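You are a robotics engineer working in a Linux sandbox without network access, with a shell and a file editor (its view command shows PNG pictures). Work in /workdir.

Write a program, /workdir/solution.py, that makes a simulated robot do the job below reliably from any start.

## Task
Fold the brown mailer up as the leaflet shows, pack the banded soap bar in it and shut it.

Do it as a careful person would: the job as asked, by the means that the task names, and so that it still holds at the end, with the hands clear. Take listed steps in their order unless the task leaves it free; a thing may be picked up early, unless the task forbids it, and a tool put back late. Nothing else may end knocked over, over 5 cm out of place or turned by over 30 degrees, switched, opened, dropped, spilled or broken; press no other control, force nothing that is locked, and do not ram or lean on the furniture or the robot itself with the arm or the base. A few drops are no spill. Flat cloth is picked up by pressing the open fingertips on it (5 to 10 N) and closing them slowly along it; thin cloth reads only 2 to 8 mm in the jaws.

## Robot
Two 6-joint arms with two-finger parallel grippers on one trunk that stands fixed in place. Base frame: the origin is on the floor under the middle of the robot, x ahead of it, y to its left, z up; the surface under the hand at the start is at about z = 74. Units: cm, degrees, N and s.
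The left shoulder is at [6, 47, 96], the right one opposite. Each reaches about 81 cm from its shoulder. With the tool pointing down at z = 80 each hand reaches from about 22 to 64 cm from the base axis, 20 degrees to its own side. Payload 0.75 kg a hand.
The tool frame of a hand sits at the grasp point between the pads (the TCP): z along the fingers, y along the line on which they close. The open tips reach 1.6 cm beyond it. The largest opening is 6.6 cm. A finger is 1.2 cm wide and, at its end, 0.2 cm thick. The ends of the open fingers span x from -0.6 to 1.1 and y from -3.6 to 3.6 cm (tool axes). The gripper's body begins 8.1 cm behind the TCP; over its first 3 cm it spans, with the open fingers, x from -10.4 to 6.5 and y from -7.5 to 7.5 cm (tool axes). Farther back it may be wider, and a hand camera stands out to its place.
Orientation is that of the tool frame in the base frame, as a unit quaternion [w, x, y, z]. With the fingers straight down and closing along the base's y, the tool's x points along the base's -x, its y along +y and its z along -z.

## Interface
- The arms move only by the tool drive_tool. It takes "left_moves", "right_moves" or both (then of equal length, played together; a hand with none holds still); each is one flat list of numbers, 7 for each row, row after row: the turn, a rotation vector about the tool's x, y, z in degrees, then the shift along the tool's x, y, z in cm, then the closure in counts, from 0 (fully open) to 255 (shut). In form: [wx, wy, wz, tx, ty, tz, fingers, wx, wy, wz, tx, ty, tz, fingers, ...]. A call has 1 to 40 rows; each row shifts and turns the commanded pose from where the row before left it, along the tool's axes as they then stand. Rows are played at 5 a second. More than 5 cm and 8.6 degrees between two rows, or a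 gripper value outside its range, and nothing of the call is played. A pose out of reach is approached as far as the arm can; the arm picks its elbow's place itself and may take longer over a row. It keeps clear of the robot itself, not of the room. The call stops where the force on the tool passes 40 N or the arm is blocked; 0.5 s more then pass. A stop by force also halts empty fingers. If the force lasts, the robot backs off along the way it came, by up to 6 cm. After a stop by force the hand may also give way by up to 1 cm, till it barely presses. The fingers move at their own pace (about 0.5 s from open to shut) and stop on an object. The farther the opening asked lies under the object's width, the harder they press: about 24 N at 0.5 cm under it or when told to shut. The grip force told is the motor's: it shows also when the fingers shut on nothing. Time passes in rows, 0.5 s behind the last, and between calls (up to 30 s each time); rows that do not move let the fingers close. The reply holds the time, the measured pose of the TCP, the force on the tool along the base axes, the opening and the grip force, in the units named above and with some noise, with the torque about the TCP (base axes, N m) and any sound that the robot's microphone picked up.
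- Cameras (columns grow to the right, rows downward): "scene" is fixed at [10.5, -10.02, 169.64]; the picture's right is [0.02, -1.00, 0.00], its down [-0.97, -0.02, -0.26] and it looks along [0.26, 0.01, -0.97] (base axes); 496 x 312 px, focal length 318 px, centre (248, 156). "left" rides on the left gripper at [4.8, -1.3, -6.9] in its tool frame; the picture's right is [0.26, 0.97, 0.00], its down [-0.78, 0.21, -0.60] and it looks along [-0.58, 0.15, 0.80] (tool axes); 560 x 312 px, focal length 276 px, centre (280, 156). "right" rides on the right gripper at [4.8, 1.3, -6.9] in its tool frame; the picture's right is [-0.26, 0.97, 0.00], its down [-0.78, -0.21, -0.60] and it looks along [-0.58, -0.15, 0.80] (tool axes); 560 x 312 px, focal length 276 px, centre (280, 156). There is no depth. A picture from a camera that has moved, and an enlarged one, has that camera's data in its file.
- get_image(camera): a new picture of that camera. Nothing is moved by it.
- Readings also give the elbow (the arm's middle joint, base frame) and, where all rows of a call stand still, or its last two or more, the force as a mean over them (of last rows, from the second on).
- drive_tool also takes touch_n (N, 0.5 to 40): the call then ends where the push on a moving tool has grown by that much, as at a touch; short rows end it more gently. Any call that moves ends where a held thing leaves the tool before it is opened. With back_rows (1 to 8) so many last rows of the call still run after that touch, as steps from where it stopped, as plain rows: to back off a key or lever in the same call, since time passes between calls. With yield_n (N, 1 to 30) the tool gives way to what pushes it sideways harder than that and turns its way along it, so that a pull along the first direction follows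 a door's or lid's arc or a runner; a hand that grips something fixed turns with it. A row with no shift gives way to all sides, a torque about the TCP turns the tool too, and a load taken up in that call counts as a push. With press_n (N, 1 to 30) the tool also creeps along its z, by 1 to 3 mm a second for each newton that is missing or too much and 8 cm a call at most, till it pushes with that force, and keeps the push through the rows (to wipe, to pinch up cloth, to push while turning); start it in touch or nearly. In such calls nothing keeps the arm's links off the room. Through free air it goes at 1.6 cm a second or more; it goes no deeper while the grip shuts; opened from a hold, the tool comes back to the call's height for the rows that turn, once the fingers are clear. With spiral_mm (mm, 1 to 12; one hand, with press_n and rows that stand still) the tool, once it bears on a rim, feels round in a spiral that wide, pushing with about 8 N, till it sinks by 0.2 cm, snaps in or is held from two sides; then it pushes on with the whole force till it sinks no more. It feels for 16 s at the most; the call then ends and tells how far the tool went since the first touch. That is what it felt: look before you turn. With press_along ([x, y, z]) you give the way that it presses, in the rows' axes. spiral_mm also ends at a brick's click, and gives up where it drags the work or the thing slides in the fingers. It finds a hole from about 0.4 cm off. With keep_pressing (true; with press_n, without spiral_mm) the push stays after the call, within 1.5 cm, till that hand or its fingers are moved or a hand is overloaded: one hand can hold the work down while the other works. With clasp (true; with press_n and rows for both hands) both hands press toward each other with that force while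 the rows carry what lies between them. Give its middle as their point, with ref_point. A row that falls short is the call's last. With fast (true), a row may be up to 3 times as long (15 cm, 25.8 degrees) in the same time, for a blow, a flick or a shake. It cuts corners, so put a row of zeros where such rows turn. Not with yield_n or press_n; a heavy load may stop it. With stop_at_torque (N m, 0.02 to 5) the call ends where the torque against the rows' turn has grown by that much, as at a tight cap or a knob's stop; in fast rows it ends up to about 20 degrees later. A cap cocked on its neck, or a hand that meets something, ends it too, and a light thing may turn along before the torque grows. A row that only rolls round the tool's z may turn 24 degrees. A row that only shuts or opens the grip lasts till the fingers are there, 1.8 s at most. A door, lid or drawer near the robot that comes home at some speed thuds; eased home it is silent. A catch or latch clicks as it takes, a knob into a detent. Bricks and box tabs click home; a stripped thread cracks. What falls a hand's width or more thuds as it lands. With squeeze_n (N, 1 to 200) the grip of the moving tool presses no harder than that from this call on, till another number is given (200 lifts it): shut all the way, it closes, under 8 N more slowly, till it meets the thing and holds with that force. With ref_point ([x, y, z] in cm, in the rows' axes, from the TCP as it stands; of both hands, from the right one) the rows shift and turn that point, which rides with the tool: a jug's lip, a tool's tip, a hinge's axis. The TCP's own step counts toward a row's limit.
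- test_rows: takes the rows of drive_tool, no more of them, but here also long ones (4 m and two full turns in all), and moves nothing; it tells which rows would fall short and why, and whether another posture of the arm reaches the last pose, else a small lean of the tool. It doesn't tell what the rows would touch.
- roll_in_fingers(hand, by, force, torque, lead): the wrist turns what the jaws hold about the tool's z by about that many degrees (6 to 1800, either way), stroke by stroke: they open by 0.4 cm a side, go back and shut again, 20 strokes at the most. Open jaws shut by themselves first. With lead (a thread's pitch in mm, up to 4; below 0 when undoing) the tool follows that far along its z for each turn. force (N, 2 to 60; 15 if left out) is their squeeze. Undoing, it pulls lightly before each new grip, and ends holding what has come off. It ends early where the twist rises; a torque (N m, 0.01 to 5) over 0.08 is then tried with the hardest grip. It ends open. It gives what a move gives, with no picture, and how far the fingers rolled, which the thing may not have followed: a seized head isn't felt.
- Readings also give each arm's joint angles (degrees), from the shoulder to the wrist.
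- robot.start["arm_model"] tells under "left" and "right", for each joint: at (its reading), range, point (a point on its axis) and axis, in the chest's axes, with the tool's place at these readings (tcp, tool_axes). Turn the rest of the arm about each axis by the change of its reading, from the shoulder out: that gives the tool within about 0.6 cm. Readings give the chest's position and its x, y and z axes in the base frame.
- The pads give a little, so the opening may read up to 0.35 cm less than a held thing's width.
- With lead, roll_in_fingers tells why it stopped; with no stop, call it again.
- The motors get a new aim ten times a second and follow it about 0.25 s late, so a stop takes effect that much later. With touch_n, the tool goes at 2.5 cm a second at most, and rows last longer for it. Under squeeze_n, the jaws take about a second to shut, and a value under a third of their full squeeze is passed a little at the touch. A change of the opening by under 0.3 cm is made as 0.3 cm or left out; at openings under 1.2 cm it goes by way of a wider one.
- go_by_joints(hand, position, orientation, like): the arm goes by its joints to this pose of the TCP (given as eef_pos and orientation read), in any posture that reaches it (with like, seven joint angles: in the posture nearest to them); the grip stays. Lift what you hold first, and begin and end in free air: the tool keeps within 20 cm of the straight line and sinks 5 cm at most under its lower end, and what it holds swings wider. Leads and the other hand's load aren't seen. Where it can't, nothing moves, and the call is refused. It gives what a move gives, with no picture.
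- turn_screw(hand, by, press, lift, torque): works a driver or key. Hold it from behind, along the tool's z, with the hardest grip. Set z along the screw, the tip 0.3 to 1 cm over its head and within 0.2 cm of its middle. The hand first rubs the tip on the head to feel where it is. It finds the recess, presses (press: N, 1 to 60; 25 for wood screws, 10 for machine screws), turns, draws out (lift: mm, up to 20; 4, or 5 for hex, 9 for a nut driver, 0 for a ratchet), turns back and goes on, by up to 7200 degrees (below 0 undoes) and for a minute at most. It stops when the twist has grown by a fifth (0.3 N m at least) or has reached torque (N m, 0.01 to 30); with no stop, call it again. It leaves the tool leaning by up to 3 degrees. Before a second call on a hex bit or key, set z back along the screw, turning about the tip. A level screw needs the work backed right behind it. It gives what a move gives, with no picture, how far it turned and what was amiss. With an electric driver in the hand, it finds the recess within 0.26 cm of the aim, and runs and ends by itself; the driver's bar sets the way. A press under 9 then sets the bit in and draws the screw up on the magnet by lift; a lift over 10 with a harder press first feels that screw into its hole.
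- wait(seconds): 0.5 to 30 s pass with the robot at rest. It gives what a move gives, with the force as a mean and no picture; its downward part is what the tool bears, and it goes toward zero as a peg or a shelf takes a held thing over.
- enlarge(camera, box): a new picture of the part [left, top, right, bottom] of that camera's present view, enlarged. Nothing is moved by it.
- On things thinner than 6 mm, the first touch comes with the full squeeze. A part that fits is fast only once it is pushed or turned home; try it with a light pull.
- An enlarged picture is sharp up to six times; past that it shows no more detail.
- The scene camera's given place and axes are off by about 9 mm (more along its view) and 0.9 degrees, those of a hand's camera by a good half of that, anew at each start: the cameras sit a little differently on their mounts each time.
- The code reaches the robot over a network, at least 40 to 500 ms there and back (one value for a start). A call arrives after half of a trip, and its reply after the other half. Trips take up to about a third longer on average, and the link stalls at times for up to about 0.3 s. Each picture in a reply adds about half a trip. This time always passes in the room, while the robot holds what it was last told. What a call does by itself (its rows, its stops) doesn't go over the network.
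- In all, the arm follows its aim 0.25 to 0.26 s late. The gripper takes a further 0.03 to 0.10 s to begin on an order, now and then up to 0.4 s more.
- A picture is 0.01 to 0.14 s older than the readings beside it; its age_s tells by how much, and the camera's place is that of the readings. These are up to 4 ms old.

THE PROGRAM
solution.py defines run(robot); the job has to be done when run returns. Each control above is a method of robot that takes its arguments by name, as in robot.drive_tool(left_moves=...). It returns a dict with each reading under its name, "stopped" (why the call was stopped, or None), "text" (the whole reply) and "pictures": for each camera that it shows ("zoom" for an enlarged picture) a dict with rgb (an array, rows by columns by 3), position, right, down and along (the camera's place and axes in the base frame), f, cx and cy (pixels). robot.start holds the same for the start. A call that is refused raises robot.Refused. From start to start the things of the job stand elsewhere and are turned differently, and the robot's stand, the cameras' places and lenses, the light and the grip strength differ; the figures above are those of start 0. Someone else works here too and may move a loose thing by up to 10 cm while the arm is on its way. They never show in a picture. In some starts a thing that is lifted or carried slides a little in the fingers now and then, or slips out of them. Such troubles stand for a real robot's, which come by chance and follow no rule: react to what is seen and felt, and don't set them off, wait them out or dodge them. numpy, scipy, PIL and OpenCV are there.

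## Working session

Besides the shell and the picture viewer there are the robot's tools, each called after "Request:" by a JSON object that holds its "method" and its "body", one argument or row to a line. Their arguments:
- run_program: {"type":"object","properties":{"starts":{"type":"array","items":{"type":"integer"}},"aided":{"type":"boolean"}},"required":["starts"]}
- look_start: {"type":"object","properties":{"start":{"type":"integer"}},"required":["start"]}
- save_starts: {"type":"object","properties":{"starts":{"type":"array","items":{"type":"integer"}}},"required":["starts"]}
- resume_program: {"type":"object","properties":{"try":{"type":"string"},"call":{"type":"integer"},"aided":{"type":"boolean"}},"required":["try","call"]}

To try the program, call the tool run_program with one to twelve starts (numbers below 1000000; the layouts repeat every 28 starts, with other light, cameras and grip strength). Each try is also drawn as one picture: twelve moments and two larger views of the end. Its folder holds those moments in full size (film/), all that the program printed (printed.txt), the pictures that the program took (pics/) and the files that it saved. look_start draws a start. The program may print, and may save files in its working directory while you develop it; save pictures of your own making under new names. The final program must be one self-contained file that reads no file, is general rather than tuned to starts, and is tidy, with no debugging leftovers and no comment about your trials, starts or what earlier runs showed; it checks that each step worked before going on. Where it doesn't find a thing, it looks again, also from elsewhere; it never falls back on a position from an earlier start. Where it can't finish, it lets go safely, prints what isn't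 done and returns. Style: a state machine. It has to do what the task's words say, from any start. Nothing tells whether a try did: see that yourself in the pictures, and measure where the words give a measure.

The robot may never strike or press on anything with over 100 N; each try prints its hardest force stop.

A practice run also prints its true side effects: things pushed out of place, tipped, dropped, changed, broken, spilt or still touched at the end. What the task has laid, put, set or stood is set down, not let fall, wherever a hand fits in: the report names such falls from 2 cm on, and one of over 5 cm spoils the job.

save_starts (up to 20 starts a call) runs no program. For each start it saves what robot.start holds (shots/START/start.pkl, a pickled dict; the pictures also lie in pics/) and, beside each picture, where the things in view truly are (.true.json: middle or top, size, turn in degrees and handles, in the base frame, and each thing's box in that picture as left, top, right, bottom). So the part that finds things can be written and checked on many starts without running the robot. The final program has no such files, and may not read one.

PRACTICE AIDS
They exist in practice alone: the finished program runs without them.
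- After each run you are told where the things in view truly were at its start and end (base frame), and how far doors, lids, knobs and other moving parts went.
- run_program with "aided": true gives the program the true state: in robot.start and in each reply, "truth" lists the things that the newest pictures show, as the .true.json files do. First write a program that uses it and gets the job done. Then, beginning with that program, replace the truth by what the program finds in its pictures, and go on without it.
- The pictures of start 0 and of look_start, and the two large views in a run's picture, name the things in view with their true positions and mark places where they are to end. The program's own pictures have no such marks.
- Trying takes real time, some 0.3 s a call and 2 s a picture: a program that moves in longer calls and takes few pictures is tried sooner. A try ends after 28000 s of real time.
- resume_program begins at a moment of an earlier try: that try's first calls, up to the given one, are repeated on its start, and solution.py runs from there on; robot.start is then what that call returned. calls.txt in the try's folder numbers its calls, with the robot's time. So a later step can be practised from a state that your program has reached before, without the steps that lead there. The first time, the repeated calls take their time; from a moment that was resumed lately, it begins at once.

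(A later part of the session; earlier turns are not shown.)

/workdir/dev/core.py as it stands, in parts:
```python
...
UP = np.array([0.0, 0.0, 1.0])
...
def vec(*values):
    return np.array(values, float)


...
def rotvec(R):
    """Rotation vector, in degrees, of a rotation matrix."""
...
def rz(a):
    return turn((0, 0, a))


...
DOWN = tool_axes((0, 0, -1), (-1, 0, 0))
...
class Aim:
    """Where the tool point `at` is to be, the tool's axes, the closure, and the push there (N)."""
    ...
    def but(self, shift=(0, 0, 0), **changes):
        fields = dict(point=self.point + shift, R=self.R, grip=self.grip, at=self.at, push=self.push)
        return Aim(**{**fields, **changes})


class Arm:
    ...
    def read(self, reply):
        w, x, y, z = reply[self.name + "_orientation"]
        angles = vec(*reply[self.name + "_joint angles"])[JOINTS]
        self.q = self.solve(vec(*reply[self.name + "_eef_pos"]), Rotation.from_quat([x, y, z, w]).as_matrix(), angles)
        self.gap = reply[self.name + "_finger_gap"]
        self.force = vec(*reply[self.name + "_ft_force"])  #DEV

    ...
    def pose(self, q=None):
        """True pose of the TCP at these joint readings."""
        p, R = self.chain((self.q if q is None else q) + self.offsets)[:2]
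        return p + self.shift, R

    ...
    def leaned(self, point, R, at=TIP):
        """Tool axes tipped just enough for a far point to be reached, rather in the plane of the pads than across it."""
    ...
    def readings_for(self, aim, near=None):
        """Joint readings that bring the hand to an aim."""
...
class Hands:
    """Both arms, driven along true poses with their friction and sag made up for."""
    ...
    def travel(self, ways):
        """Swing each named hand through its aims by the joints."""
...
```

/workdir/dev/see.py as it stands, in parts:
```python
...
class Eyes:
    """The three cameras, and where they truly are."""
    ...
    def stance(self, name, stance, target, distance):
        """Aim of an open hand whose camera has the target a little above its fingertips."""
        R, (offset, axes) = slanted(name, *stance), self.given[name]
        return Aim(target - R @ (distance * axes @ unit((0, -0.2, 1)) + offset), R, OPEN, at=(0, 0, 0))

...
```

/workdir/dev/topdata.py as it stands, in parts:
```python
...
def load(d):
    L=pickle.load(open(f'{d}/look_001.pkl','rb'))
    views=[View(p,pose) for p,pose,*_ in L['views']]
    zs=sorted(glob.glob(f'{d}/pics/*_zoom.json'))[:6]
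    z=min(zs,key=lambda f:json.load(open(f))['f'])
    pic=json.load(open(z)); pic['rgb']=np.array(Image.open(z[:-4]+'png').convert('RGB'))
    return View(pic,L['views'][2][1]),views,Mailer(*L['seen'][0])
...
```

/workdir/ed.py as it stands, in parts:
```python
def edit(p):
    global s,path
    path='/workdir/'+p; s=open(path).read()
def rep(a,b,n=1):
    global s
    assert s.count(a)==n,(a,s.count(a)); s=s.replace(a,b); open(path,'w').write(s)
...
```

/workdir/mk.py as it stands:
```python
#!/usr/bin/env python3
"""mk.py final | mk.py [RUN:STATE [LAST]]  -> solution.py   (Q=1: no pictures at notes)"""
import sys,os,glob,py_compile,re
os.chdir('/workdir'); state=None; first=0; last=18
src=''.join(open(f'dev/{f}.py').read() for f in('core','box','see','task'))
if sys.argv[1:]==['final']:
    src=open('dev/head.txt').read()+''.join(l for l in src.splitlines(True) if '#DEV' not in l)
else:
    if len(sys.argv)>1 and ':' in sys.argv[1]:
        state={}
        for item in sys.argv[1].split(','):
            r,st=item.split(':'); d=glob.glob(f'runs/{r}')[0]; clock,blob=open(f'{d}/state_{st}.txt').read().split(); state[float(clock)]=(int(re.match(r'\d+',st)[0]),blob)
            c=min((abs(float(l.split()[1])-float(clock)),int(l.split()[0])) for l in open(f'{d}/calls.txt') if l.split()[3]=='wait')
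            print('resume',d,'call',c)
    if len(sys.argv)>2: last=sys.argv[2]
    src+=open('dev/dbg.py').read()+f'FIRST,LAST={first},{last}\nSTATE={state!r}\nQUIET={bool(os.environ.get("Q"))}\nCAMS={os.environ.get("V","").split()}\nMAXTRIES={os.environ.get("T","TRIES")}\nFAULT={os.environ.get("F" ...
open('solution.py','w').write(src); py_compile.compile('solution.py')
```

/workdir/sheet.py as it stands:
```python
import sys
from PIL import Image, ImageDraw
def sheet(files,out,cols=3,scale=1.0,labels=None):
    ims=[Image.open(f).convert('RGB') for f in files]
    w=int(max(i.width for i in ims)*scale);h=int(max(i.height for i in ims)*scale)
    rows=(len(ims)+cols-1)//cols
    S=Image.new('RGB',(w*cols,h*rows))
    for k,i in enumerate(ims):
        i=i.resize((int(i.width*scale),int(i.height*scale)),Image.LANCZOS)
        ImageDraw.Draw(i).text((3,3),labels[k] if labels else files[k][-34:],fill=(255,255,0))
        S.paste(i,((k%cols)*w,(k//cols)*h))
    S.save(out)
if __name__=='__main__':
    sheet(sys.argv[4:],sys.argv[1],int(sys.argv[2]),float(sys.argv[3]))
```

```bash
cd /workdir; awk '/def .*soap/{print NR": "$0}' dev/task.py; awk '/def look_for_soap|def find_bar|def sight_soap|def locate_soap/{f=1} f{print; n++} n>110{exit}' dev/task.py; grep -n -A22 "== 12\|pack the soap" runs/138_start379/out.txt | cut -c1-200 | head -50; ls runs/138_start379/pics/*.png | tail -24
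```

```text
619:     def sight_soap(self):
636:     def take_soap(self, soap):
652:     def carry_soap(self, soap, way, **options):
658:     def pack_soap(self):
    def sight_soap(self):
        """Find the soap bar from afar, then look at it closely from above."""
        hands, eyes = self.hands, self.eyes
        soap = find_soap([eyes.scene_view(eyes.top.point(18, 42), 26)]) or find_soap(self.views[:1])
        places = [soap.centre] if soap else []
        for target in places + [eyes.top.point(depth, across) for depth in (10, 24) for across in (51, 39)]:
            for _ in range(3):
                hands.travel({"right": eyes.stance("right", (8, 45, 0), target + 2 * UP, 27)})
                soap = find_soap([eyes.hand_view("right")])
                self.say("   soap", soap, self.soap())  #DEV
                if not soap:
                    break
                if soap.miss < 0.25 and np.linalg.norm(soap.centre - target) < 3:
                    return soap
                target = soap.centre
        raise Trouble("the soap bar is not in sight")

    def take_soap(self, soap):
        """Lift the soap bar just off the table; gives how the hand leans on it."""
        hands = self.hands
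        point, upright = soap.centre + 1.1 * UP, rz(soap.yaw) @ DOWN
        take = Aim(point, hands["right"].leaned(point, upright), closure(soap.size[1] + 1.1))
        hands.travel({"right": take.but(11 * UP)})
        hands.move({"right": take.but((soap.size[2] + 0.2) * UP)}, step=1.5)
        hands.settle("right")
        if not soap_in_place(soap, self.eyes.hand_view("right")):
            raise Trouble("the soap bar has been moved")
        hands.move({"right": take}, step=0.8)
        self.taken = take.but(grip=SHUT)
        hands.move({"right": self.taken}, free=False, dwell=6, squeeze_n=14)
        self.carry_soap(soap, [self.taken.but(1.5 * UP)], step=0.8)
        return rotvec(upright.T @ take.R)

    def carry_soap(self, soap, way, **options):
        self.hands.move({"right": way}, **options)
        self.say("   gap", self.hands["right"].gap)  #DEV
        if abs(self.hands["right"].gap - soap.size[1]) > 0.5:
            raise Trouble("the soap bar is not between the fingers")

    def pack_soap(self):
        """Carry the soap bar low to the tray, lift it over the side wall and set it down on the floor."""
        box, hands = self.box, self.hands
        soap = self.sight_soap()
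        taken = self.take_soap(soap)
        tilt = np.clip(taken, -24, 24)                                           # with more, the camera would meet the side wall
        height = 7.6 + soap.size[0] / 2 * sin(np.linalg.norm(taken - tilt))      # a tipped bar hangs lower
        put = Aim(box.point(0, abs(tilt[1]) / 20, CARD + 1.1), rz(box.yaw + 90) @ DOWN @ turn(tilt), SHUT)
        beside = put.but(box.way(-1, -21, 1.3))
        lifted = hands["right"].aim
        across = beside.point - lifted.point
        self.carry_soap(soap, [lifted.but(across * min(8 / np.linalg.norm(across), 1)), beside])    # it turns once it is clear of its neighbours
        self.confirm()
        self.carry_soap(soap, [put.but(box.way(-1, -18, 3)), put.but(box.way(-1, -17, height))], step=1.5)
        self.carry_soap(soap, [put.but(box.way(-1, -5, height)), put.but(height * UP)], step=1.5)
        hands.settle("right")
        self.confirm()
        self.carry_soap(soap, [put.but(0.8 * UP)], step=1.0)
        hands.move({"right": put.but(push=(0, 0, -4))}, step=0.3, free=False)
        self.note("down", "right")  #DEV
        self.taken = None
        hands.move({"right": put.but(grip=closure(5.7))}, free=False, dwell=3, squeeze_n=200)
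        hands.move({"right": [put.but(6.5 * UP, grip=None), put.but(box.way(-1, -22, 9), grip=None)]}, step=1.5)

    # -- the lid

    def flap_grip(self, name, panel, angle, grip=SHUT):
        """Aim of a hand that holds the tuck flap or a wing by its faces."""
        s, folds = SIDE[name], {panel: angle}
        spot, slant, camera = ((23.0, 3.8 * s), 60, 1) if panel == "tuck" else ((14.8, 9.7 * s), 63, -1)
        axes = self.box.frame(panel, folds)[0]
        R = tool_axes(axes @ vec(-cos(slant), -s * sin(slant), 0), axes @ vec(camera, 0, 0))
        return self.on(panel, folds, (*spot, CARD / 2), R, grip)

    def take_flap(self, name, panel):
        angle = self.box.folds[panel]
        self.approach({name: self.flap_grip(name, panel, angle, closure(5.0))}, near=0.0)
        self.shut_on_card(name, self.flap_grip(name, panel, angle))

    def twist(self, name, panel, peak):
        """Turn a held flap about its crease, and ease it back."""
        box, hands, rest = self.box, self.hands, spring_back(peak) - 2
        hands.move({name: [self.flap_grip(name, panel, a) for a in np.linspace(box.folds[panel], peak, 12)]}, step=1.2, free=False)
        self.robot.wait(seconds=3)
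        self.note("twisted", name)  #DEV
        hands.move({name: [self.flap_grip(name, panel, a) for a in np.linspace(peak, rest, 5)]}, step=2.0, free=False)
        box.folds[panel] = rest

    def crimp(self, name):
        """Push a half-folded wing over with one finger, squeeze it onto the lid and let it spring back."""
        box, hands, s, panel = self.box, self.hands, SIDE[name], f"{name} wing"
        lid, lever = box.frame("lid")[0], 3.1
        R = tool_axes(lid @ vec(-sin(18), -s * cos(18), 0), -lid[:, 0])
        finger = int(np.sign(R[:, 1] @ lid[:, 2]))

        def aim(angle, force=0.0):
            gap = lever * sin(max(angle, 90)) + np.interp(angle, (95, 115), (1.5, 0.5))
            return self.poke(panel, {panel: angle}, (15.2, s * (7.72 + lever)), R, 0, gap, finger).but(push=-force * s * lid[:, 1])

        def jaws(gap):
            return self.on("lid", {}, (15.2, s * (7.72 - lever), gap / 2), R, closure(gap))
        begin = min(box.folds[panel], 60)
        self.approach({name: aim(begin - 25)}, back=2.5, near=0.0)
        hands.move({name: [aim(a, 4) for a in np.linspace(begin, 130, 7)]}, step=0.8, free=False)
        hands.move({name: [aim(150, 2), jaws(1.1)]}, step=0.8, free=False)
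        self.robot.wait(seconds=3)
        self.note("crimped", name)  #DEV
        hands.move({name: [jaws(4.5), jaws(FULL_GAP).but(-0.5 * lid[:, 2])]}, step=0.5, free=False)
        box.folds[panel] = 94
        self.withdraw(name, back=7, up=0)

    def fold_tuck(self):
75:== 12 pack the soap bar 
76-   soap Soap(centre=array([ 63.09, -14.34,  74.  ]), yaw=25.63166830180171, size=array([10.5,  5.1,  3. ]), miss=0.08250706654916673) (array([ 63.11, -14.13,  24.34]), 75.5, 0)
77:TROUBLE pack the soap bar the soap bar has been moved
78-  .18 trouble  | [ 0.  -0.  -0.3]  front=89
79-[19] look 1002s [36.6  8.1 -9.4] fit 0.93 back=89 front=89 lid=-44 | off [0.  0.  0.3]  
80:== 12 pack the soap bar (try 1)
81-   soap Soap(centre=array([66.09, -8.65, 74.  ]), yaw=35.89740364918379, size=array([10.5,  5.1,  3. ]), miss=0.5128361186143775) (array([64.58, -7.95, 24.34]), 75.5, 0)
82-   soap Soap(centre=array([70.06, -8.21, 74.  ]), yaw=61.125260476215374, size=array([10.5,  5.1,  3. ]), miss=1.3165745224348113) (array([64.58, -7.95, 24.34]), 75.5, 0)
83-   soap None (array([64.58, -7.95, 24.34]), 75.5, 0)
84-   soap Soap(centre=array([64.61, -8.3 , 74.  ]), yaw=24.049457629813233, size=array([10.5,  5.1,  3. ]), miss=0.1821448904618226) (array([64.58, -7.95, 24.34]), 75.5, 0)
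85-   soap Soap(centre=array([66.06, -8.7 , 74.  ]), yaw=35.27020191833168, size=array([10.5,  5.1,  3. ]), miss=0.5516744110212322) (array([64.58, -7.95, 24.34]), 75.5, 0)
86-   soap Soap(centre=array([70.97, -7.97, 74.  ]), yaw=60.60091581614813, size=array([10.5,  5.1,  3. ]), miss=1.5019060829275854) (array([64.58, -7.95, 24.34]), 75.5, 0)
87-   soap Soap(centre=array([64.74, -8.11, 74.  ]), yaw=24.38324435629505, size=array([10.5,  5.1,  3. ]), miss=0.11466620087437751) (array([64.58, -7.95, 24.34]), 75.5, 0)
88-   soap Soap(centre=array([66.62, -9.07, 74.  ]), yaw=48.344596581529146, size=array([10.5,  5.1,  3. ]), miss=0.8328787045466506) (array([64.58, -7.95, 24.34]), 75.5, 0)
89-   soap Soap(centre=array([71.53, -7.48, 74.  ]), yaw=60.794287812110184, size=array([10.5,  5.1,  3. ]), miss=1.6687340883083417) (array([64.58, -7.95, 24.34]), 75.5, 0)
90-   soap None (array([64.58, -7.95, 24.34]), 75.5, 0)
91-   soap None (array([64.58, -7.95, 24.34]), 75.5, 0)
92:TROUBLE pack the soap bar the soap bar is not in sight
93-  .20 trouble  | [-0.  -0.  -0.3]  back=89 lid=-44
94-[21] look 1046s [36.5  8.1 -9.7] fit 0.92 back=89 front=89 lid=-44 | off [-0. -0.  0.]  
95:== 12 pack the soap bar (try 2)
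96-   soap Soap(centre=array([66.09, -8.64, 74.  ]), yaw=34.98099559401766, size=array([10.5,  5.1,  3. ]), miss=0.5738245976366791) (array([64.58, -7.95, 24.34]), 75.5, 0)
97-   soap Soap(centre=array([70.12, -8.21, 74.  ]), yaw=61.221251122450354, size=array([10.5,  5.1,  3. ]), miss=1.2921273650434761) (array([64.58, -7.95, 24.34]), 75.5, 0)
98-   soap None (array([64.58, -7.95, 24.34]), 75.5, 0)
99-   soap Soap(centre=array([64.62, -8.27, 74.  ]), yaw=24.226100697089507, size=array([10.5,  5.1,  3. ]), miss=0.15190521389507813) (array([64.58, -7.95, 24.34]), 75.5, 0)
100-   soap Soap(centre=array([66.15, -8.63, 74.  ]), yaw=36.14526775010148, size=array([10.5,  5.1,  3. ]), miss=0.5673495698818175) (array([64.58, -7.95, 24.34]), 75.5, 0)
101-   soap Soap(centre=array([70.6 , -7.97, 74.  ]), yaw=60.65983001877942, size=array([10.5,  5.1,  3. ]), miss=1.4378841404783715) (array([64.58, -7.95, 24.34]), 75.5, 0)
102-   soap Soap(centre=array([64.71, -8.14, 74.  ]), yaw=24.149867093343644, size=array([10.5,  5.1,  3. ]), miss=0.1407912165509588) (array([64.58, -7.95, 24.34]), 75.5, 0)
103-   soap Soap(centre=array([67.08, -8.36, 74.  ]), yaw=33.62855061171683, size=array([10.5,  5.1,  3. ]), miss=1.1494899935634189) (array([64.58, -7.95, 24.34]), 75.5, 0)
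104-   soap Soap(centre=array([74.53, -9.06, 74.  ]), yaw=-11.74925794141194, size=array([10.5,  5.1,  3. ]), miss=0.9376703990497997) (array([64.58, -7.95, 24.34]), 75.5, 0)
105-   soap None (array([64.58, -7.95, 24.34]), 75.5, 0)
106-   soap None (array([64.58, -7.95, 24.34]), 75.5, 0)
107:TROUBLE pack the soap bar the soap bar is not in sight
108-  .22 trouble  | [ 0.  0. -0.]  back=89 lid=-44
109-[23] look 1091s [36.5  8.1 -9.7] fit 0.94 back=89 front=89 lid=-44 | off [-0.  -0.1 -0. ]  
110:== 12 pack the soap bar (try 3)
111-   soap Soap(centre=array([66.  , -8.61, 74.  ]), yaw=35.59598678339748, size=array([10.5,  5.1,  3. ]), miss=0.514645514918807) (array([64.58, -7.95, 24.34]), 75.5, 0)
112-   soap Soap(centre=array([70.36, -8.08, 74.  ]), yaw=60.99292943451695, size=array([10.5,  5.1,  3. ]), miss=1.4000437535062384) (array([64.58, -7.95, 24.34]), 75.5, 0)
113-   soap None (array([64.58, -7.95, 24.34]), 75.5, 0)
114-   soap Soap(centre=array([64.63, -8.28, 74.  ]), yaw=24.13770151076794, size=array([10.5,  5.1,  3. ]), miss=0.1821848411907089) (array([64.58, -7.95, 24.34]), 75.5, 0)
115-   soap Soap(centre=array([66.11, -8.65, 74.  ]), yaw=35.45573642552333, size=array([10.5,  5.1,  3. ]), miss=0.5661667136095467) (array([64.58, -7.95, 24.34]), 75.5, 0)
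116-   soap Soap(centre=array([70.8 , -8.05, 74.  ]), yaw=60.012962228785, size=array([10.5,  5.1,  3. ]), miss=1.4320223112493724) (array([64.58, -7.95, 24.34]), 75.5, 0)
117-   soap Soap(centre=array([64.76, -8.14, 74.  ]), yaw=23.88767332945494, size=array([10.5,  5.1,  3. ]), miss=0.12553259310869216) (array([64.58, -7.95, 24.34]), 75.5, 0)
118-   soap Soap(centre=array([66.96, -8.36, 74.  ]), yaw=33.97399114651387, size=array([10.5,  5.1,  3. ]), miss=1.05070813544457) (array([64.58, -7.95, 24.34]), 75.5, 0)
119-   soap Soap(centre=array([74.19, -9.08, 74.  ]), yaw=-12.335097836789203, size=array([10.5,  5.1,  3. ]), miss=0.8030480544565349) (array([64.58, -7.95, 24.34]), 75.5, 0)
120-   soap None (array([64.58, -7.95, 24.34]), 75.5, 0)
121-   soap None (array([64.58, -7.95, 24.34]), 75.5, 0)
122:TROUBLE pack the soap bar the soap bar is not in sight
123-  .24 trouble  | [0.  0.1 0. ]  back=89 lid=-44
124-[25] look 1135s [36.5  8.1 -9.7] fit 0.94 back=89 front=89 lid=-44 | off [-0.  -0.1 -0. ]  
runs/138_start379/pics/694_right.png
runs/138_start379/pics/696_right.png
runs/138_start379/pics/698_right.png
runs/138_start379/pics/699_zoom.png
runs/138_start379/pics/708_left.png
runs/138_start379/pics/709_right.png
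runs/138_start379/pics/710_zoom.png
runs/138_start379/pics/712_zoom.png
runs/138_start379/pics/714_right.png
runs/138_start379/pics/716_right.png
runs/138_start379/pics/718_right.png
runs/138_start379/pics/720_right.png
runs/138_start379/pics/722_right.png
runs/138_start379/pics/724_right.png
runs/138_start379/pics/726_right.png
runs/138_start379/pics/729_right.png
runs/138_start379/pics/731_right.png
runs/138_start379/pics/733_right.png
runs/138_start379/pics/735_right.png
runs/138_start379/pics/737_right.png
runs/138_start379/pics/738_zoom.png
runs/138_start379/pics/747_left.png
runs/138_start379/pics/748_right.png
runs/138_start379/pics/749_zoom.png
```

```bash
cd /workdir; python3 sheet.py /tmp/s.png 3 1 $(for n in 712_zoom 714_right 716_right 718_right 720_right 722_right; do echo runs/138_start379/pics/$n.png; done)
```

```text
(no output)
```

View /tmp/s.png

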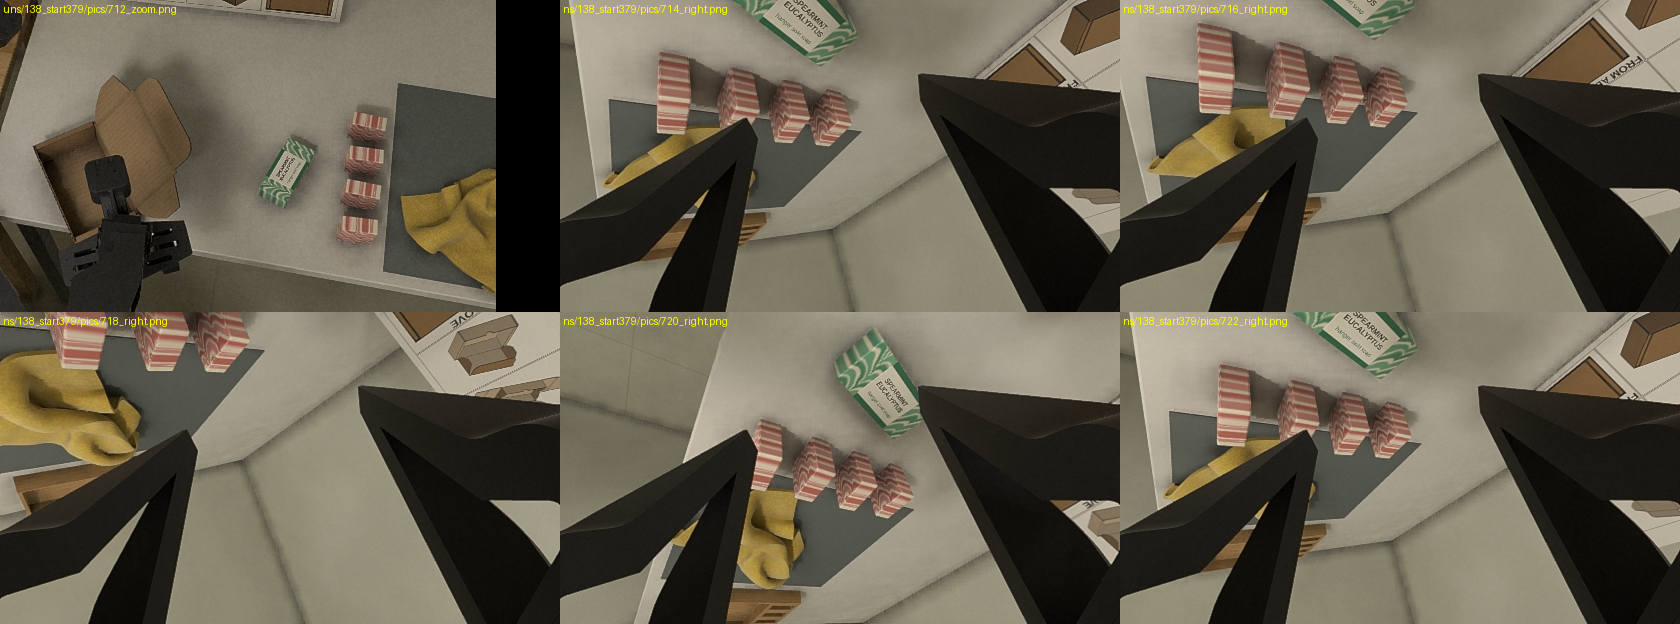

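```bash
cd /workdir; cat dev/core.py
```

```text
import re
from collections import Counter, namedtuple
from contextlib import suppress

import cv2
import numpy as np
from scipy import ndimage
from scipy.optimize import least_squares
from scipy.spatial.transform import Rotation

HANDS = ("left", "right")
SIDE = {"left": 1, "right": -1}
TABLE = 74.0
UP = np.array([0.0, 0.0, 1.0])


class Trouble(Exception):
    """A step did not come out as it should; it may be tried again."""


class Lost(Exception):
    """The job cannot go on."""


# ---------------------------------------------------------------- geometry

def vec(*values):
    return np.array(values, float)


def unit(v):
    v = np.asarray(v, float)
    return v / np.linalg.norm(v)


def cross(a, b):
    return a[..., [1, 2, 0]] * b[..., [2, 0, 1]] - a[..., [2, 0, 1]] * b[..., [1, 2, 0]]


def turn(rotvec):
    """Rotation matrix of a rotation vector given in degrees."""
    x, y, z = rotvec
    size = (x * x + y * y + z * z) ** 0.5
    if size < 1e-9:
        return np.eye(3)
    k = np.array([[0, -z, y], [z, 0, -x], [-y, x, 0]]) / size
    angle = np.radians(size)
    return np.eye(3) + np.sin(angle) * k + (1 - np.cos(angle)) * (k @ k)


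def rotvec(R):
    """Rotation vector, in degrees, of a rotation matrix."""
    v = vec(R[2, 1] - R[1, 2], R[0, 2] - R[2, 0], R[1, 0] - R[0, 1]) / 2
    sine, cosine = np.sqrt(v @ v), (R[0, 0] + R[1, 1] + R[2, 2] - 1) / 2
    if cosine < -0.9:
        return np.degrees(Rotation.from_matrix(R).as_rotvec())
    return np.degrees(v * (np.arctan2(sine, cosine) / sine if sine > 1e-9 else 1.0))


def rx(a):
    return turn((a, 0, 0))


def ry(a):
    return turn((0, a, 0))


def rz(a):
    return turn((0, 0, a))


def sin(a):
    return np.sin(np.radians(a))


def cos(a):
    return np.cos(np.radians(a))


def wrap(a):
    return (a + 180.0) % 360.0 - 180.0


def tool_axes(z, x):
    """Tool frame with the fingers along z and its x axis as near to x as can be."""
    z = unit(z)
    x = np.asarray(x, float)
    x = unit(x - z * (x @ z))
    return np.column_stack([x, cross(z, x), z])


def lean(forward, sideways):
    """Direction of fingers that point down, tipped this far ahead and to the left (degrees)."""
    size = np.hypot(forward, sideways)
    return vec(forward * sin(size) / max(size, 1e-9), sideways * sin(size) / max(size, 1e-9), -cos(size))


def slanted(name, tilt, bearing, roll):
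    """Axes of a hand whose fingers lean by `tilt` ahead (bearing 0) or toward the other hand's side (90)."""
    s = SIDE[name]
    return tool_axes(lean(tilt * cos(bearing), -s * tilt * sin(bearing)), (-1, 0, 0)) @ rz(s * roll)


DOWN = tool_axes((0, 0, -1), (-1, 0, 0))


# ---------------------------------------------------------------- arms

JOINTS = [0, 1, 3, 4, 5, 6]
FRICTION = vec(0.15, 0.75, 0.25, 0.15, 0.25, 0.15)       # lag of each joint, degrees
STIFFNESS = vec(43, 265, 227, 10.4, 37, 10.4) * 1.5      # N m / rad
FULL_GAP = 6.6
OPEN, SHUT = 0, 255
TIP = vec(0.45, 0.0, 1.6)                                # end of the shut fingers, tool axes


def finger_tip(finger, gap=FULL_GAP):
    """End of the pad of the finger on the tool's +y (1) or -y (-1) side."""
    return TIP + vec(0, finger * gap / 2, 0)


def closure(gap):
    return float(np.clip(SHUT * (1 - gap / FULL_GAP), OPEN, SHUT))


class Aim:
    """Where the tool point `at` is to be, the tool's axes, the closure, and the push there (N)."""

    def __init__(self, point, R, grip=None, at=TIP, push=(0, 0, 0)):
        self.point, self.R, self.grip = np.array(point, float), R, grip
        self.at, self.push = np.array(at, float), np.array(push, float)

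    @property
    def tcp(self):
        return self.point - self.R @ self.at

    def but(self, shift=(0, 0, 0), **changes):
        fields = dict(point=self.point + shift, R=self.R, grip=self.grip, at=self.at, push=self.push)
        return Aim(**{**fields, **changes})


class Arm:
    """One arm: its kinematics, its calibration, and what it was last told."""

    def __init__(self, name, start):
        model = start["arm_model"][name]
        chest = vec(*start["chest position"])
        self.name = name
        self.zero = vec(*model["at"])[JOINTS]
        self.limits = np.array(model["range"], float)[JOINTS]
        self.axes = np.array([unit(model["axis"][j]) for j in JOINTS])
        self.points = np.array(model["point"], float)[JOINTS] + chest
        self.home = (vec(*model["tcp"]) + chest, Rotation.from_matrix(np.array(model["tool_axes"]).T).as_matrix())
        self.offsets, self.shift = np.zeros(6), np.zeros(3)     # true angles and base against the readings
        self.stretch = 58.3                                      # how far the wrist may go from the shoulder
        self.bias, self.friction = np.zeros(6), FRICTION.copy()  # what a command has to lead by
        self.read(start)
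        self.command = self.chain(self.q)[:2]
        self.aim = Aim(*self.pose(), OPEN, at=(0, 0, 0))
        self.goal = self.q.copy()

    def read(self, reply):
        w, x, y, z = reply[self.name + "_orientation"]
        angles = vec(*reply[self.name + "_joint angles"])[JOINTS]
        self.q = self.solve(vec(*reply[self.name + "_eef_pos"]), Rotation.from_quat([x, y, z, w]).as_matrix(), angles)
        self.gap = reply[self.name + "_finger_gap"]
        self.force = vec(*reply[self.name + "_ft_force"])  #DEV

    def correct(self, offsets, shift):
        self.offsets, self.shift = offsets, shift
        self.rest()

    def rest(self):
        """Take the place where the hand is for its aim."""
        self.goal, self.aim = self.q.copy(), Aim(*self.pose(), self.aim.grip, at=(0, 0, 0))

    def chain(self, q):
        R, t = np.eye(3), np.zeros(3)
        axes, points = np.empty((6, 3)), np.empty((6, 3))
        for j in range(6):
            axes[j], points[j] = R @ self.axes[j], R @ self.points[j] + t
            R = R @ turn(self.axes[j] * (q[j] - self.zero[j]))
            t = points[j] - R @ self.points[j]
        return R @ self.home[0] + t, R @ self.home[1], axes, points

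    def solve(self, p, R, q):
        q = np.array(q, float)
        for _ in range(30):
            p1, R1, axes, points = self.chain(q)
            error = np.concatenate([p - p1, 20 * np.radians(rotvec(R @ R1.T))])
            if error @ error < 1e-5:
                break
            J = np.vstack([cross(axes, p1 - points).T, 20 * axes.T])
            step = np.linalg.solve(J.T @ J + 0.01 * np.eye(6), J.T @ error)
            q += np.degrees(step * min(1.0, 0.4 / max(np.abs(step).max(), 1e-9)))
        return q

    def pose(self, q=None):
        """True pose of the TCP at these joint readings."""
        p, R = self.chain((self.q if q is None else q) + self.offsets)[:2]
        return p + self.shift, R

    def where(self, at=None):
        p, R = self.pose()
        return p + R @ (self.aim.at if at is None else at)

    def miss(self):
        """From the aim to where its tool point truly is."""
        return self.where() - self.aim.point

    def posture(self, p, R):
        """Rough joint angles for a pose: elbow up, wrist bent downward."""
        wrist = p - 20 * R[:, 2] - self.points[1]
        reach = np.linalg.norm(wrist)
        half = np.degrees(np.arccos(min(reach / 60.6, 1.0)))
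        rise = np.degrees(np.arcsin(wrist[2] / reach))
        q = vec(np.degrees(np.arctan2(wrist[1], wrist[0])) * self.axes[0, 2], 78.7 - rise - half, 2 * half + 11.3, 0, 0, 0)
        axes = self.chain(q)[2]
        forearm = unit(axes[3] * np.sign(axes[3] @ wrist))
        under = cross(axes[4], forearm)
        q[3] = np.degrees(np.arctan2(R[:, 2] @ cross(axes[3], under), R[:, 2] @ under))
        q[4] = np.degrees(np.arccos(np.clip(R[:, 2] @ forearm, -1, 1)))
        _, bent, axes, _ = self.chain(q)
        q[5] = rotvec(R @ bent.T) @ axes[5]
        return q

    def leaned(self, point, R, at=TIP):
        """Tool axes tipped just enough for a far point to be reached, rather in the plane of the pads than across it."""
        lever = -20 * UP - at
        for _ in range(12):
            wrist = point + R @ lever - self.shift - self.points[1]
            reach = np.linalg.norm(wrist)
            excess = reach - min(self.stretch, 60.6 * cos(12 - np.degrees(np.arcsin(wrist[2] / reach))) if wrist[2] < 0 else np.inf)
            if excess < 0.02:
                break
            slope = np.radians(cross(lever, wrist @ R / reach))
            way = slope * (0.15, 1, 0)
            R = R @ turn(-way * min(excess / (way @ slope), 4 / np.linalg.norm(way)))
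        return R

    def readings_for(self, aim, near=None):
        """Joint readings that bring the hand to an aim."""
        R = self.leaned(aim.point, aim.R, aim.at)
        p = aim.point - R @ aim.at
        seed = self.posture(p - self.shift, R) if near is None else near + self.offsets
        q = self.solve(p - self.shift, R, seed) - self.offsets
        beyond = (q < self.limits[:, 0] + 2) | (q > self.limits[:, 1] - 2)
        if beyond.any() or np.linalg.norm(self.pose(q)[0] - p) > 0.1:
            raise Trouble(f"the {self.name} hand does not reach {np.round(p, 1)}")
        return q

    def reaches(self, aim):
        """Whether the hand gets there as it is told."""
        try:
            return np.allclose(self.pose(self.readings_for(aim))[1], aim.R, atol=0.01)
        except Trouble:
            return False

    def give(self, q, at, push):
        """How far the joints yield to their own weight and to a push at a tool point (degrees)."""
        p, R, axes, points = self.chain(q)
        levers = cross(axes, p + R @ at - points) / 100
        sag = cross(axes, p - 10 * R[:, 2] - points)[:, 2] * vec(0, 0.017, 0.02, 0.04, 0.05, 0)
        return np.degrees(levers @ push / STIFFNESS) + sag


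class Hands:
    """Both arms, driven along true poses with their friction and sag made up for."""

    def __init__(self, robot):
        self.robot = robot
        self.arms = {name: Arm(name, robot.start) for name in HANDS}
        for arm in self.arms.values():
            arm.bias = -arm.give(arm.q, TIP, np.zeros(3))
        self.clicks = 0

    def __getitem__(self, name):
        return self.arms[name]

    def take(self, reply):
        self.reply = reply
        self.clicks += "click" in reply.get("heard", "")
        for arm in self.arms.values():
            arm.read(reply)

    def _trace(self, ways, step):
        """Joint readings, tool point, push and closure for every row of the ways."""
        rows = {name: [] for name in ways}
        last = {name: self[name].aim for name in ways}
        q = {name: self[name].goal for name in ways}
        for i in range(max(len(way) for way in ways.values())):
            legs, count = {}, 1
            for name, way in ways.items():
                a, b = last[name], way[min(i, len(way) - 1)]
                b = b.but(grip=a.grip) if b.grip is None else b
                begin, swing = a.tcp + a.R @ b.at, rotvec(a.R.T @ b.R)
                legs[name], last[name] = (a, b, begin, swing), b
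                count = max(count, np.linalg.norm(b.point - begin) / step, np.linalg.norm(swing) / min(6.5, 6 * step),
                            np.linalg.norm(b.push - a.push) / 8)
            count = int(np.ceil(count - 1e-6))
            for name, (a, b, begin, swing) in legs.items():
                for f in np.arange(1, count + 1) / count:
                    q[name] = self[name].readings_for(b.but(point=begin + (b.point - begin) * f, R=a.R @ turn(swing * f)), q[name])
                    rows[name].append((q[name], b.at, a.push + (b.push - a.push) * f, a.grip + (b.grip - a.grip) * f))
        return rows, last

    def _shorten(self, commands):
        """The same commands with rows put in wherever one would step too far."""
        short = {name: [] for name in commands}
        last = {name: self[name].command for name in commands}
        for row in zip(*commands.values()):
            steps = {name: (p - last[name][0], rotvec(last[name][1].T @ R), grip) for name, (p, R, grip) in zip(commands, row)}
            count = int(max(max(np.linalg.norm(shift) / 4.8, np.linalg.norm(swing) / 8.4) for shift, swing, _ in steps.values())) + 1
            for name, (shift, swing, grip) in steps.items():
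                p, R = last[name]
                short[name] += [(p + shift * f, R @ turn(swing * f), grip) for f in np.arange(1, count + 1) / count]
                last[name] = short[name][-1][:2]
        return short

    def _play(self, commands, **options):
        """Send commanded poses (p, R, closure), as many for each hand, as rows."""
        commands = self._shorten(commands)
        first, count = 0, len(next(iter(commands.values())))
        while first < count:
            moves, end = {}, min(first + 40, count)
            for name, poses in commands.items():
                (p0, R0), flat = self[name].command, []
                for p, R, grip in poses[first:end]:
                    flat += [*rotvec(R0.T @ R), *(R0.T @ (p - p0)), grip]
                    p0, R0 = p, R
                moves[name + "_moves"] = [float(v) for v in flat]
            self.take(self.robot.drive_tool(**moves, **options))
            stop = self.reply["stopped"] or ""
            row = re.search(r"row (\d+).*held thing left", stop)     # card that gives way between the fingers stops a call too
            first = min(first + max(int(row[1]), 1), end) if row else end
            for name, poses in commands.items():
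                self[name].command = poses[first - 1][:2]
            if stop and not (row and self.agree()):
                for arm in self.arms.values():
                    arm.command = arm.chain(arm.q)[:2]
                raise Trouble(stop)
            if "out of reach" in self.reply["text"]:
                raise Trouble("a pose was out of reach")

    def agree(self):
        """Make the robot's commanded poses the ones kept here (a stop resets those of both hands); tells whether it could."""
        try:
            for name in HANDS:
                p, R = self[name].command
                x, y, z, w = map(float, Rotation.from_matrix(R).as_quat())
                self.take(self.robot.go_by_joints(hand=name, position=[float(v) for v in p], orientation=[w, x, y, z]))
        except self.robot.Refused:
            return False
        return True

    def slacken(self):
        """Stop pushing, and take the places where the hands are for their aims."""
        for arm in self.arms.values():
            arm.rest()
        self.move({name: self[name].aim for name in HANDS}, free=False)

    def _follow(self, rows, last, free, dwell, **options):
        commands, slip = {}, {}
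        for name, trace in rows.items():
            arm, poses = self[name], []
            before, slip[name] = arm.q if free else arm.goal, np.zeros(6)
            for q, at, push, grip in trace:
                slip[name] = np.clip(slip[name] + (q - before) / 0.05, -1, 1)
                rest, before = q + arm.bias + arm.give(q, at, push), q
                poses.append((*arm.chain(rest + arm.friction * slip[name])[:2], grip))
            commands[name] = poses + poses[-1:] * dwell + [(*arm.chain(rest)[:2], grip)]
        self._play(commands, **options)
        for name, trace in rows.items():
            arm = self[name]
            arm.aim, arm.goal = last[name], trace[-1][0]
            if free:
                short = np.clip(arm.goal - arm.q, -1.0, 1.0)
                arm.bias += 0.35 * short
                arm.friction = np.clip(arm.friction + 0.15 * short * slip[name], 0.3 * FRICTION, 2.5 * FRICTION)

    def move(self, ways, step=2.5, free=True, dwell=1, **options):
        """Move each named hand straight through its aims, `step` cm a row. In free air the miss is learnt."""
        ways = {name: [way] if isinstance(way, Aim) else list(way) for name, way in ways.items()}
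        self._follow(*self._trace(ways, step), free, dwell, **options)

    def travel(self, ways):
        """Swing each named hand through its aims by the joints."""
        ways = {name: [way] if isinstance(way, Aim) else list(way) for name, way in ways.items()}
        rows, last = {name: [] for name in ways}, {name: self[name].aim for name in ways}
        q = {name: self[name].goal for name in ways}
        for i in range(max(len(way) for way in ways.values())):
            legs, count = {}, 1
            for name, way in ways.items():
                arm, a, b = self[name], last[name], way[min(i, len(way) - 1)]
                last[name] = b = b.but(grip=a.grip) if b.grip is None else b
                legs[name] = (q[name], arm.readings_for(b), a.grip, b)
                q[name] = legs[name][1]
                poses = [arm.chain(v)[:2] for v in np.linspace(*legs[name][:2], 9)]
                for (p0, R0), (p1, R1) in zip(poses, poses[1:]):
                    count = max(count, 8 * np.linalg.norm(p1 - p0) / 3.0, 8 * np.linalg.norm(rotvec(R0.T @ R1)) / 6.5)
            count = int(np.ceil(count))
            for name, (begin, end, grip, b) in legs.items():
                rows[name] += [(begin + (end - begin) * f, b.at, np.zeros(3), grip + (b.grip - grip) * f)
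                               for f in np.arange(1, count + 1) / count]
        self._follow(rows, last, True, 1)

    def settle(self, *names):
        """Bring hands that stand in free air onto their aims. Nothing is learnt from a hand that something holds up."""
        biases = {name: self[name].bias.copy() for name in names}
        for count in range(6):
            off = [name for name in names if 0.12 < np.linalg.norm(self[name].miss()) < (np.inf if count < 3 else 0.5)]
            if not off:
                break
            self.move({name: self[name].aim for name in off})
        for name in names:
            if np.linalg.norm(self[name].miss()) > 0.5:
                print("held up", name, self[name].miss(), self.reply["clock"])  #DEV
                self[name].bias = biases[name]
```

```bash
cd /workdir; cat > /tmp/e.py <<'EOF'
exec(open('/workdir/ed.py').read())
edit('dev/task.py')
rep('''                hands.travel({"right": eyes.stance("right", (8, 45, 0), target + 2 * UP, 27)})
''','''                stance = eyes.stance("right", (8, 45, 0), target + 2 * UP, 27)
                hands.travel({"right": stance.about(target)})            # a hand that has to lean still looks at the target
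''')
edit('dev/core.py')
rep('''        return Aim(**{**fields, **changes})
''','''        return Aim(**{**fields, **changes})

    def about(self, point):
        """The same pose, told by the tool point that lies at `point`."""
        return self.but(point=point, at=self.R.T @ (point - self.tcp))
''')
EOF
python3 /tmp/e.py; cat ed.py; cat > /tmp/t6.py <<'EOF'
import pickle
exec(''.join(open(f'/workdir/dev/{f}.py').read() for f in('core','box','see')))
st=pickle.load(open('/workdir/shots/379/start.pkl','rb'))
class R: start=st
hands=Hands(R); eyes=Eyes(R,hands); a=hands['right']; a.stretch=56.3
np.set_printoptions(precision=0,suppress=True)
for x,y in [(63,-14),(64.6,-8),(70,-14),(68,-6),(72,-9),(62,-4),(56,-8),(56,-20),(66,-22)]:
    t=vec(x,y,74); out=[]
    s=eyes.stance('right',(8,45,0),t+2*UP,27).about(t)
    try:
        q=a.readings_for(s); p,Rr=a.pose(q); out.append(f'look lean {np.linalg.norm(rotvec(s.R.T@Rr)):.0f} tcp {p}')
    except Trouble as e: out.append(str(e))
    for yaw in (25,52,-40):
        up=rz(yaw)@DOWN; Rl=a.leaned(t+1.1*UP,up)
        try: a.readings_for(Aim(t+1.1*UP,Rl)); a.readings_for(Aim(t+12.1*UP,Rl)); ok=''
        except Trouble: ok='X'
        out.append(f'{yaw}: {rotvec(up.T@Rl)[:2]}{ok}')
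    print((x,y),*out)
EOF
python3 /tmp/t6.py; ls runs/138_start379/state_12*
```

```text
def edit(p):
    global s,path
    path='/workdir/'+p; s=open(path).read()
def rep(a,b,n=1):
    global s
    assert s.count(a)==n,(a,s.count(a)); s=s.replace(a,b); open(path,'w').write(s)
def span(a,b): return s[s.index(a):s.index(b) if b else None]
(63, -14) look lean 4 tcp [ 54. -14.  92.] 25: [ -0. -28.] 52: [  2. -29.] -40: [-19. -32.]
(64.6, -8) look lean 12 tcp [53. -8. 91.] 25: [ -1. -43.] 52: [  3. -45.] -40: [-33. -32.]
(70, -14) look lean 13 tcp [ 58. -14.  91.] 25: [ -0. -48.] 52: [  4. -48.] -40: [-25. -40.]
(68, -6) look lean 19 tcp [54. -6. 89.] 25: [ -1. -48.]X 52: [  3. -48.]X -40: [-32. -33.]X
(72, -9) look lean 21 tcp [58. -9. 89.] 25: [ -1. -48.]X 52: [  4. -48.]X -40: [-27. -38.]X
(62, -4) look lean 14 tcp [50. -4. 90.] 25: [ -2. -45.] 52: [  2. -45.] -40: [-38. -26.]
(56, -8) look lean 1 tcp [47. -8. 93.] 25: [ -1. -21.] 52: [  1. -21.] -40: [-17. -18.]
(56, -20) look lean 0 tcp [ 48. -20.  93.] 25: [-0. -3.] 52: [ 0. -3.] -40: [-1. -3.]
(66, -22) look lean 2 tcp [ 57. -22.  93.] 25: [  0. -25.] 52: [  3. -28.] -40: [-13. -34.]
runs/138_start379/state_12.txt
runs/138_start379/state_12a.txt
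runs/138_start379/state_12b.txt
runs/138_start379/state_12c.txt
runs/138_start379/state_12d.txt
runs/138_start379/state_12e.txt
runs/138_start379/state_12f.txt
```

```bash
cd /workdir; ./mk.py 138_start379:12a 13
```

```text
resume runs/138_start379 call (0.0, 474)
```

Request:
{"method": "resume_program", "body": {
  "try": "138_start379",
  "call": 474,
  "aided": true
}}

```text
start 379: the program ran to its end; ended at 1119 s after 61 calls; force stops 0; side effects: none; picture: runs/139_start379/film.png
truly, at the start (base frame, cm): brown mailer middle [42.1, 7.3, 74.1], turned -63.0 degrees; banded soap bar middle [62.3, -13.3, 75.5], turned 25.0 degrees; brown mailer inside top [42.5, 7.5, 74.3], turned -63.0 degrees; brown mailer left outer wall middle [36.9, 17.7, 74.1], turned to -0.0 degrees (shut 90.0, open 0.0); brown mailer left wall top middle [35.5, 20.4, 74.1], turned to -0.0 degrees (shut 90.0, open 0.0); brown mailer left inner wall middle [34.1, 23.1, 74.1], turned to -0.0 degrees (shut 90.0, open 0.0); brown mailer left back ear middle [44.2, 20.4, 74.1], turned to 0.0 degrees (shut 90.0, open 0.0); brown mailer left front ear middle [30.4, 13.4, 74.1], turned to -0.0 degrees (shut 90.0, open 0.0); brown mailer back wall middle [49.2, 10.9, 74.1], turned to -0.0 degrees (shut 90.0, open 0.0); brown mailer front wall middle [35.1, 3.8, 74.1], turned to 0.0 degrees (shut 90.0, open 0.0); brown mailer left lid wing middle [51.7, 23.1, 74.1], turned to 0.0 degrees (shut 90.0, open 0.0); brown mailer lid middle [56.1, 14.4, 74.1], turned to -0.0 degrees (shut 90.0, open 0.0); brown mailer right outer wall middle [47.4, -3.0, 74.1], turned to -0.0 degrees (shut 90.0, open 0.0); brown mailer right back ear middle [53.9, 1.3, 74.1],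 turned to 0.0 degrees (shut 90.0, open 0.0); brown mailer right front ear middle [40.1, -5.7, 74.1], turned to -0.0 degrees (shut 90.0, open 0.0); brown mailer tuck flap middle [62.6, 17.8, 74.1], turned to -0.0 degrees (shut 90.0, open 0.0)
truly, at the end (base frame, cm): brown mailer middle [35.6, 8.8, 74.1], turned -99.0 degrees; banded soap bar middle [36.0, 11.4, 75.8], turned 82.0 degrees; brown mailer inside top [36.0, 8.7, 74.3], turned -99.0 degrees; brown mailer right lid wing middle [42.8, -2.1, 83.3], turned to 0.0 degrees (shut 90.0, open 0.0); brown mailer left wall top middle [37.0, 17.2, 79.7], turned to 81.3 degrees (shut 90.0, open 0.0); brown mailer right wall top middle [34.3, 0.4, 79.7], turned to 80.3 degrees (shut 90.0, open 0.0); brown mailer left lid wing middle [45.7, 17.0, 83.3], turned to 0.0 degrees (shut 90.0, open 0.0); brown mailer left front ear middle [34.1, 17.6, 76.8], turned to 89.4 degrees (shut 90.0, open 0.0); brown mailer left outer wall middle [37.0, 17.5, 76.9], turned to 89.5 degrees (shut 90.0, open 0.0); brown mailer left inner wall middle [36.9, 16.8, 77.1], turned to 97.8 degrees (shut 90.0, open 0.0); brown mailer right outer wall middle [34.3, 0.0, 76.9], turned to 89.6 degrees (shut 90.0, open 0.0); brown mailer right inner wall middle [34.4, 0.7, 77.1], turned to 98.9 degrees (shut 90.0, open 0.0); brown mailer left back ear middle [39.9, 16.7, 76.8], turned to 89.4 degrees (shut 90.0, open 0.0); brown mailer tuck flap middle [46.7, 7.1, 89.1], turned to 66.4 degrees (shut 90.0, open 0.0); brown mailer lid middle [44.2, 7.5, 83.3], turned to -43.3 degrees (shut 90.0, open 0.0); brown mailer front wall middle [30.5, 9.6, 76.9], turned to 89.4 degrees (shut 90.0, open 0.0)
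truly, parts that move: brown mailer left outer wall turns from 90 (shut) to 0 (open) degrees: -0 at the start, -0 to 90.5 on the way, 89.5 at the end; brown mailer left wall top turns from 90 (shut) to 0 (open) degrees: -0 at the start, -0 to 97.1 on the way, 81.3 at the end; brown mailer left inner wall turns from 90 (shut) to 0 (open) degrees: -0 at the start, -0 to 110.2 on the way, 97.8 at the end; brown mailer left back ear turns from 90 (shut) to 0 (open) degrees: 0 at the start, -29.5 to 143 on the way, 89.4 at the end; brown mailer left front ear turns from 90 (shut) to 0 (open) degrees: -0 at the start, -11 to 146.6 on the way, 89.4 at the end; brown mailer back wall turns from 90 (shut) to 0 (open) degrees: -0 at the start, -0 to 148.7 on the way, 89.5 at the end; brown mailer front wall turns from 90 (shut) to 0 (open) degrees: 0 at the start, 0 to 140 on the way, 89.4 at the end; brown mailer left lid wing turns from 90 (shut) to 0 (open) degrees: 0 at the start, 0 to 0 on the way, 0 at the end
```

```bash
cd /workdir; cut -c1-220 runs/139_start379/out.txt | head -30; python3 sheet.py /tmp/s.png 3 1 $(ls runs/139_start379/v_*.png | head -3); grep -n "about(" dev/*.py
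```

```text
[20] look 1007s [36.6  8.1 -9.4] fit 0.91 back=89 front=89 lid=-44 | off [-0.   0.   0.2]  
== 12 pack the soap bar 
   soap Soap(centre=array([64.73, -8.12, 74.  ]), yaw=25.07473545567396, size=array([10.5,  5.1,  3. ]), miss=0.08119375257934208) (array([64.58, -7.95, 24.34]), 75.5, 0)
   gap 5.03
   gap 5.03
   confirm [-0.13  0.06 -0.47] 0.9
   gap 5.03
   gap 5.03
   confirm [-0.02 -0.   -0.45] 0.78
   gap 5.03
  .21 down r miss [0.  0.4 0.8] F [ 8 15  4] gap 5.03 q [ 59  57  54  16  47 -27] dq [ 0.2 -0.7 -0.1 -0.  -0.2 -0.2] | [ 0.   0.4 -0.2]  back=89 front=89 lid=-43
[22] look 1057s [36.6  8.3 -9.5] fit 0.91 back=89 front=89 lid=-43 | off [-0.   0.   0.2]  
== 13 fold the tuck flap 
   confirm [ 0.03 -0.04  0.03] 0.92
  .23 twisted l miss [0.  0.1 0.2] F [1 0 2] gap 0.18 | [ 0.1 -0.  -0.2]  back=89 lid=-43 tuck=118
[24] look 1115s [36.7  8.2 -9.5] fit 0.92 back=89 front=89 lid=-43 tuck=67 | off [ 0.  -0.   0.1]  
RESULT 14 1119s
dev/core.py:141:    def about(self, point):
dev/task.py:627:                hands.travel({"right": stance.about(target)})            # a hand that has to lean still looks at the target
```

View /tmp/s.png

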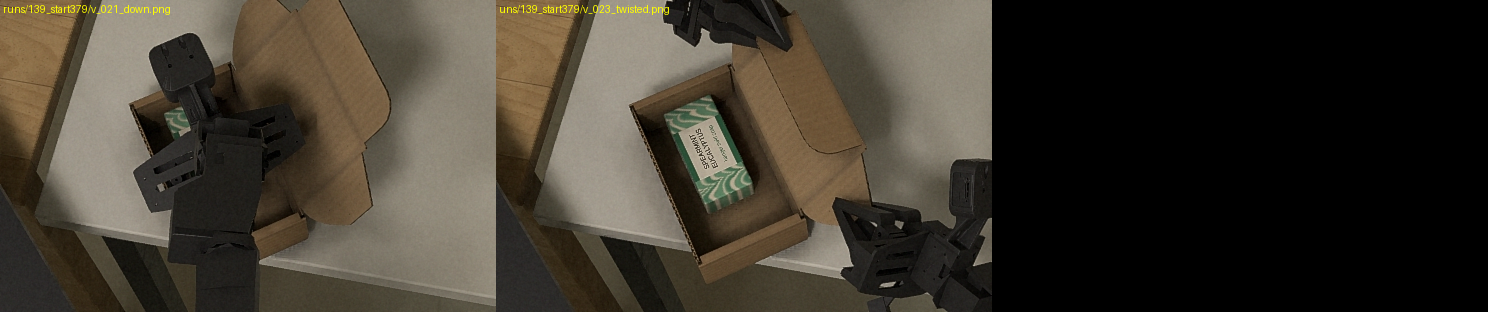

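```bash
cd /workdir; Q=1 ./mk.py 139_start379:14
```

```text
resume runs/139_start379 call (0.0, 535)
```

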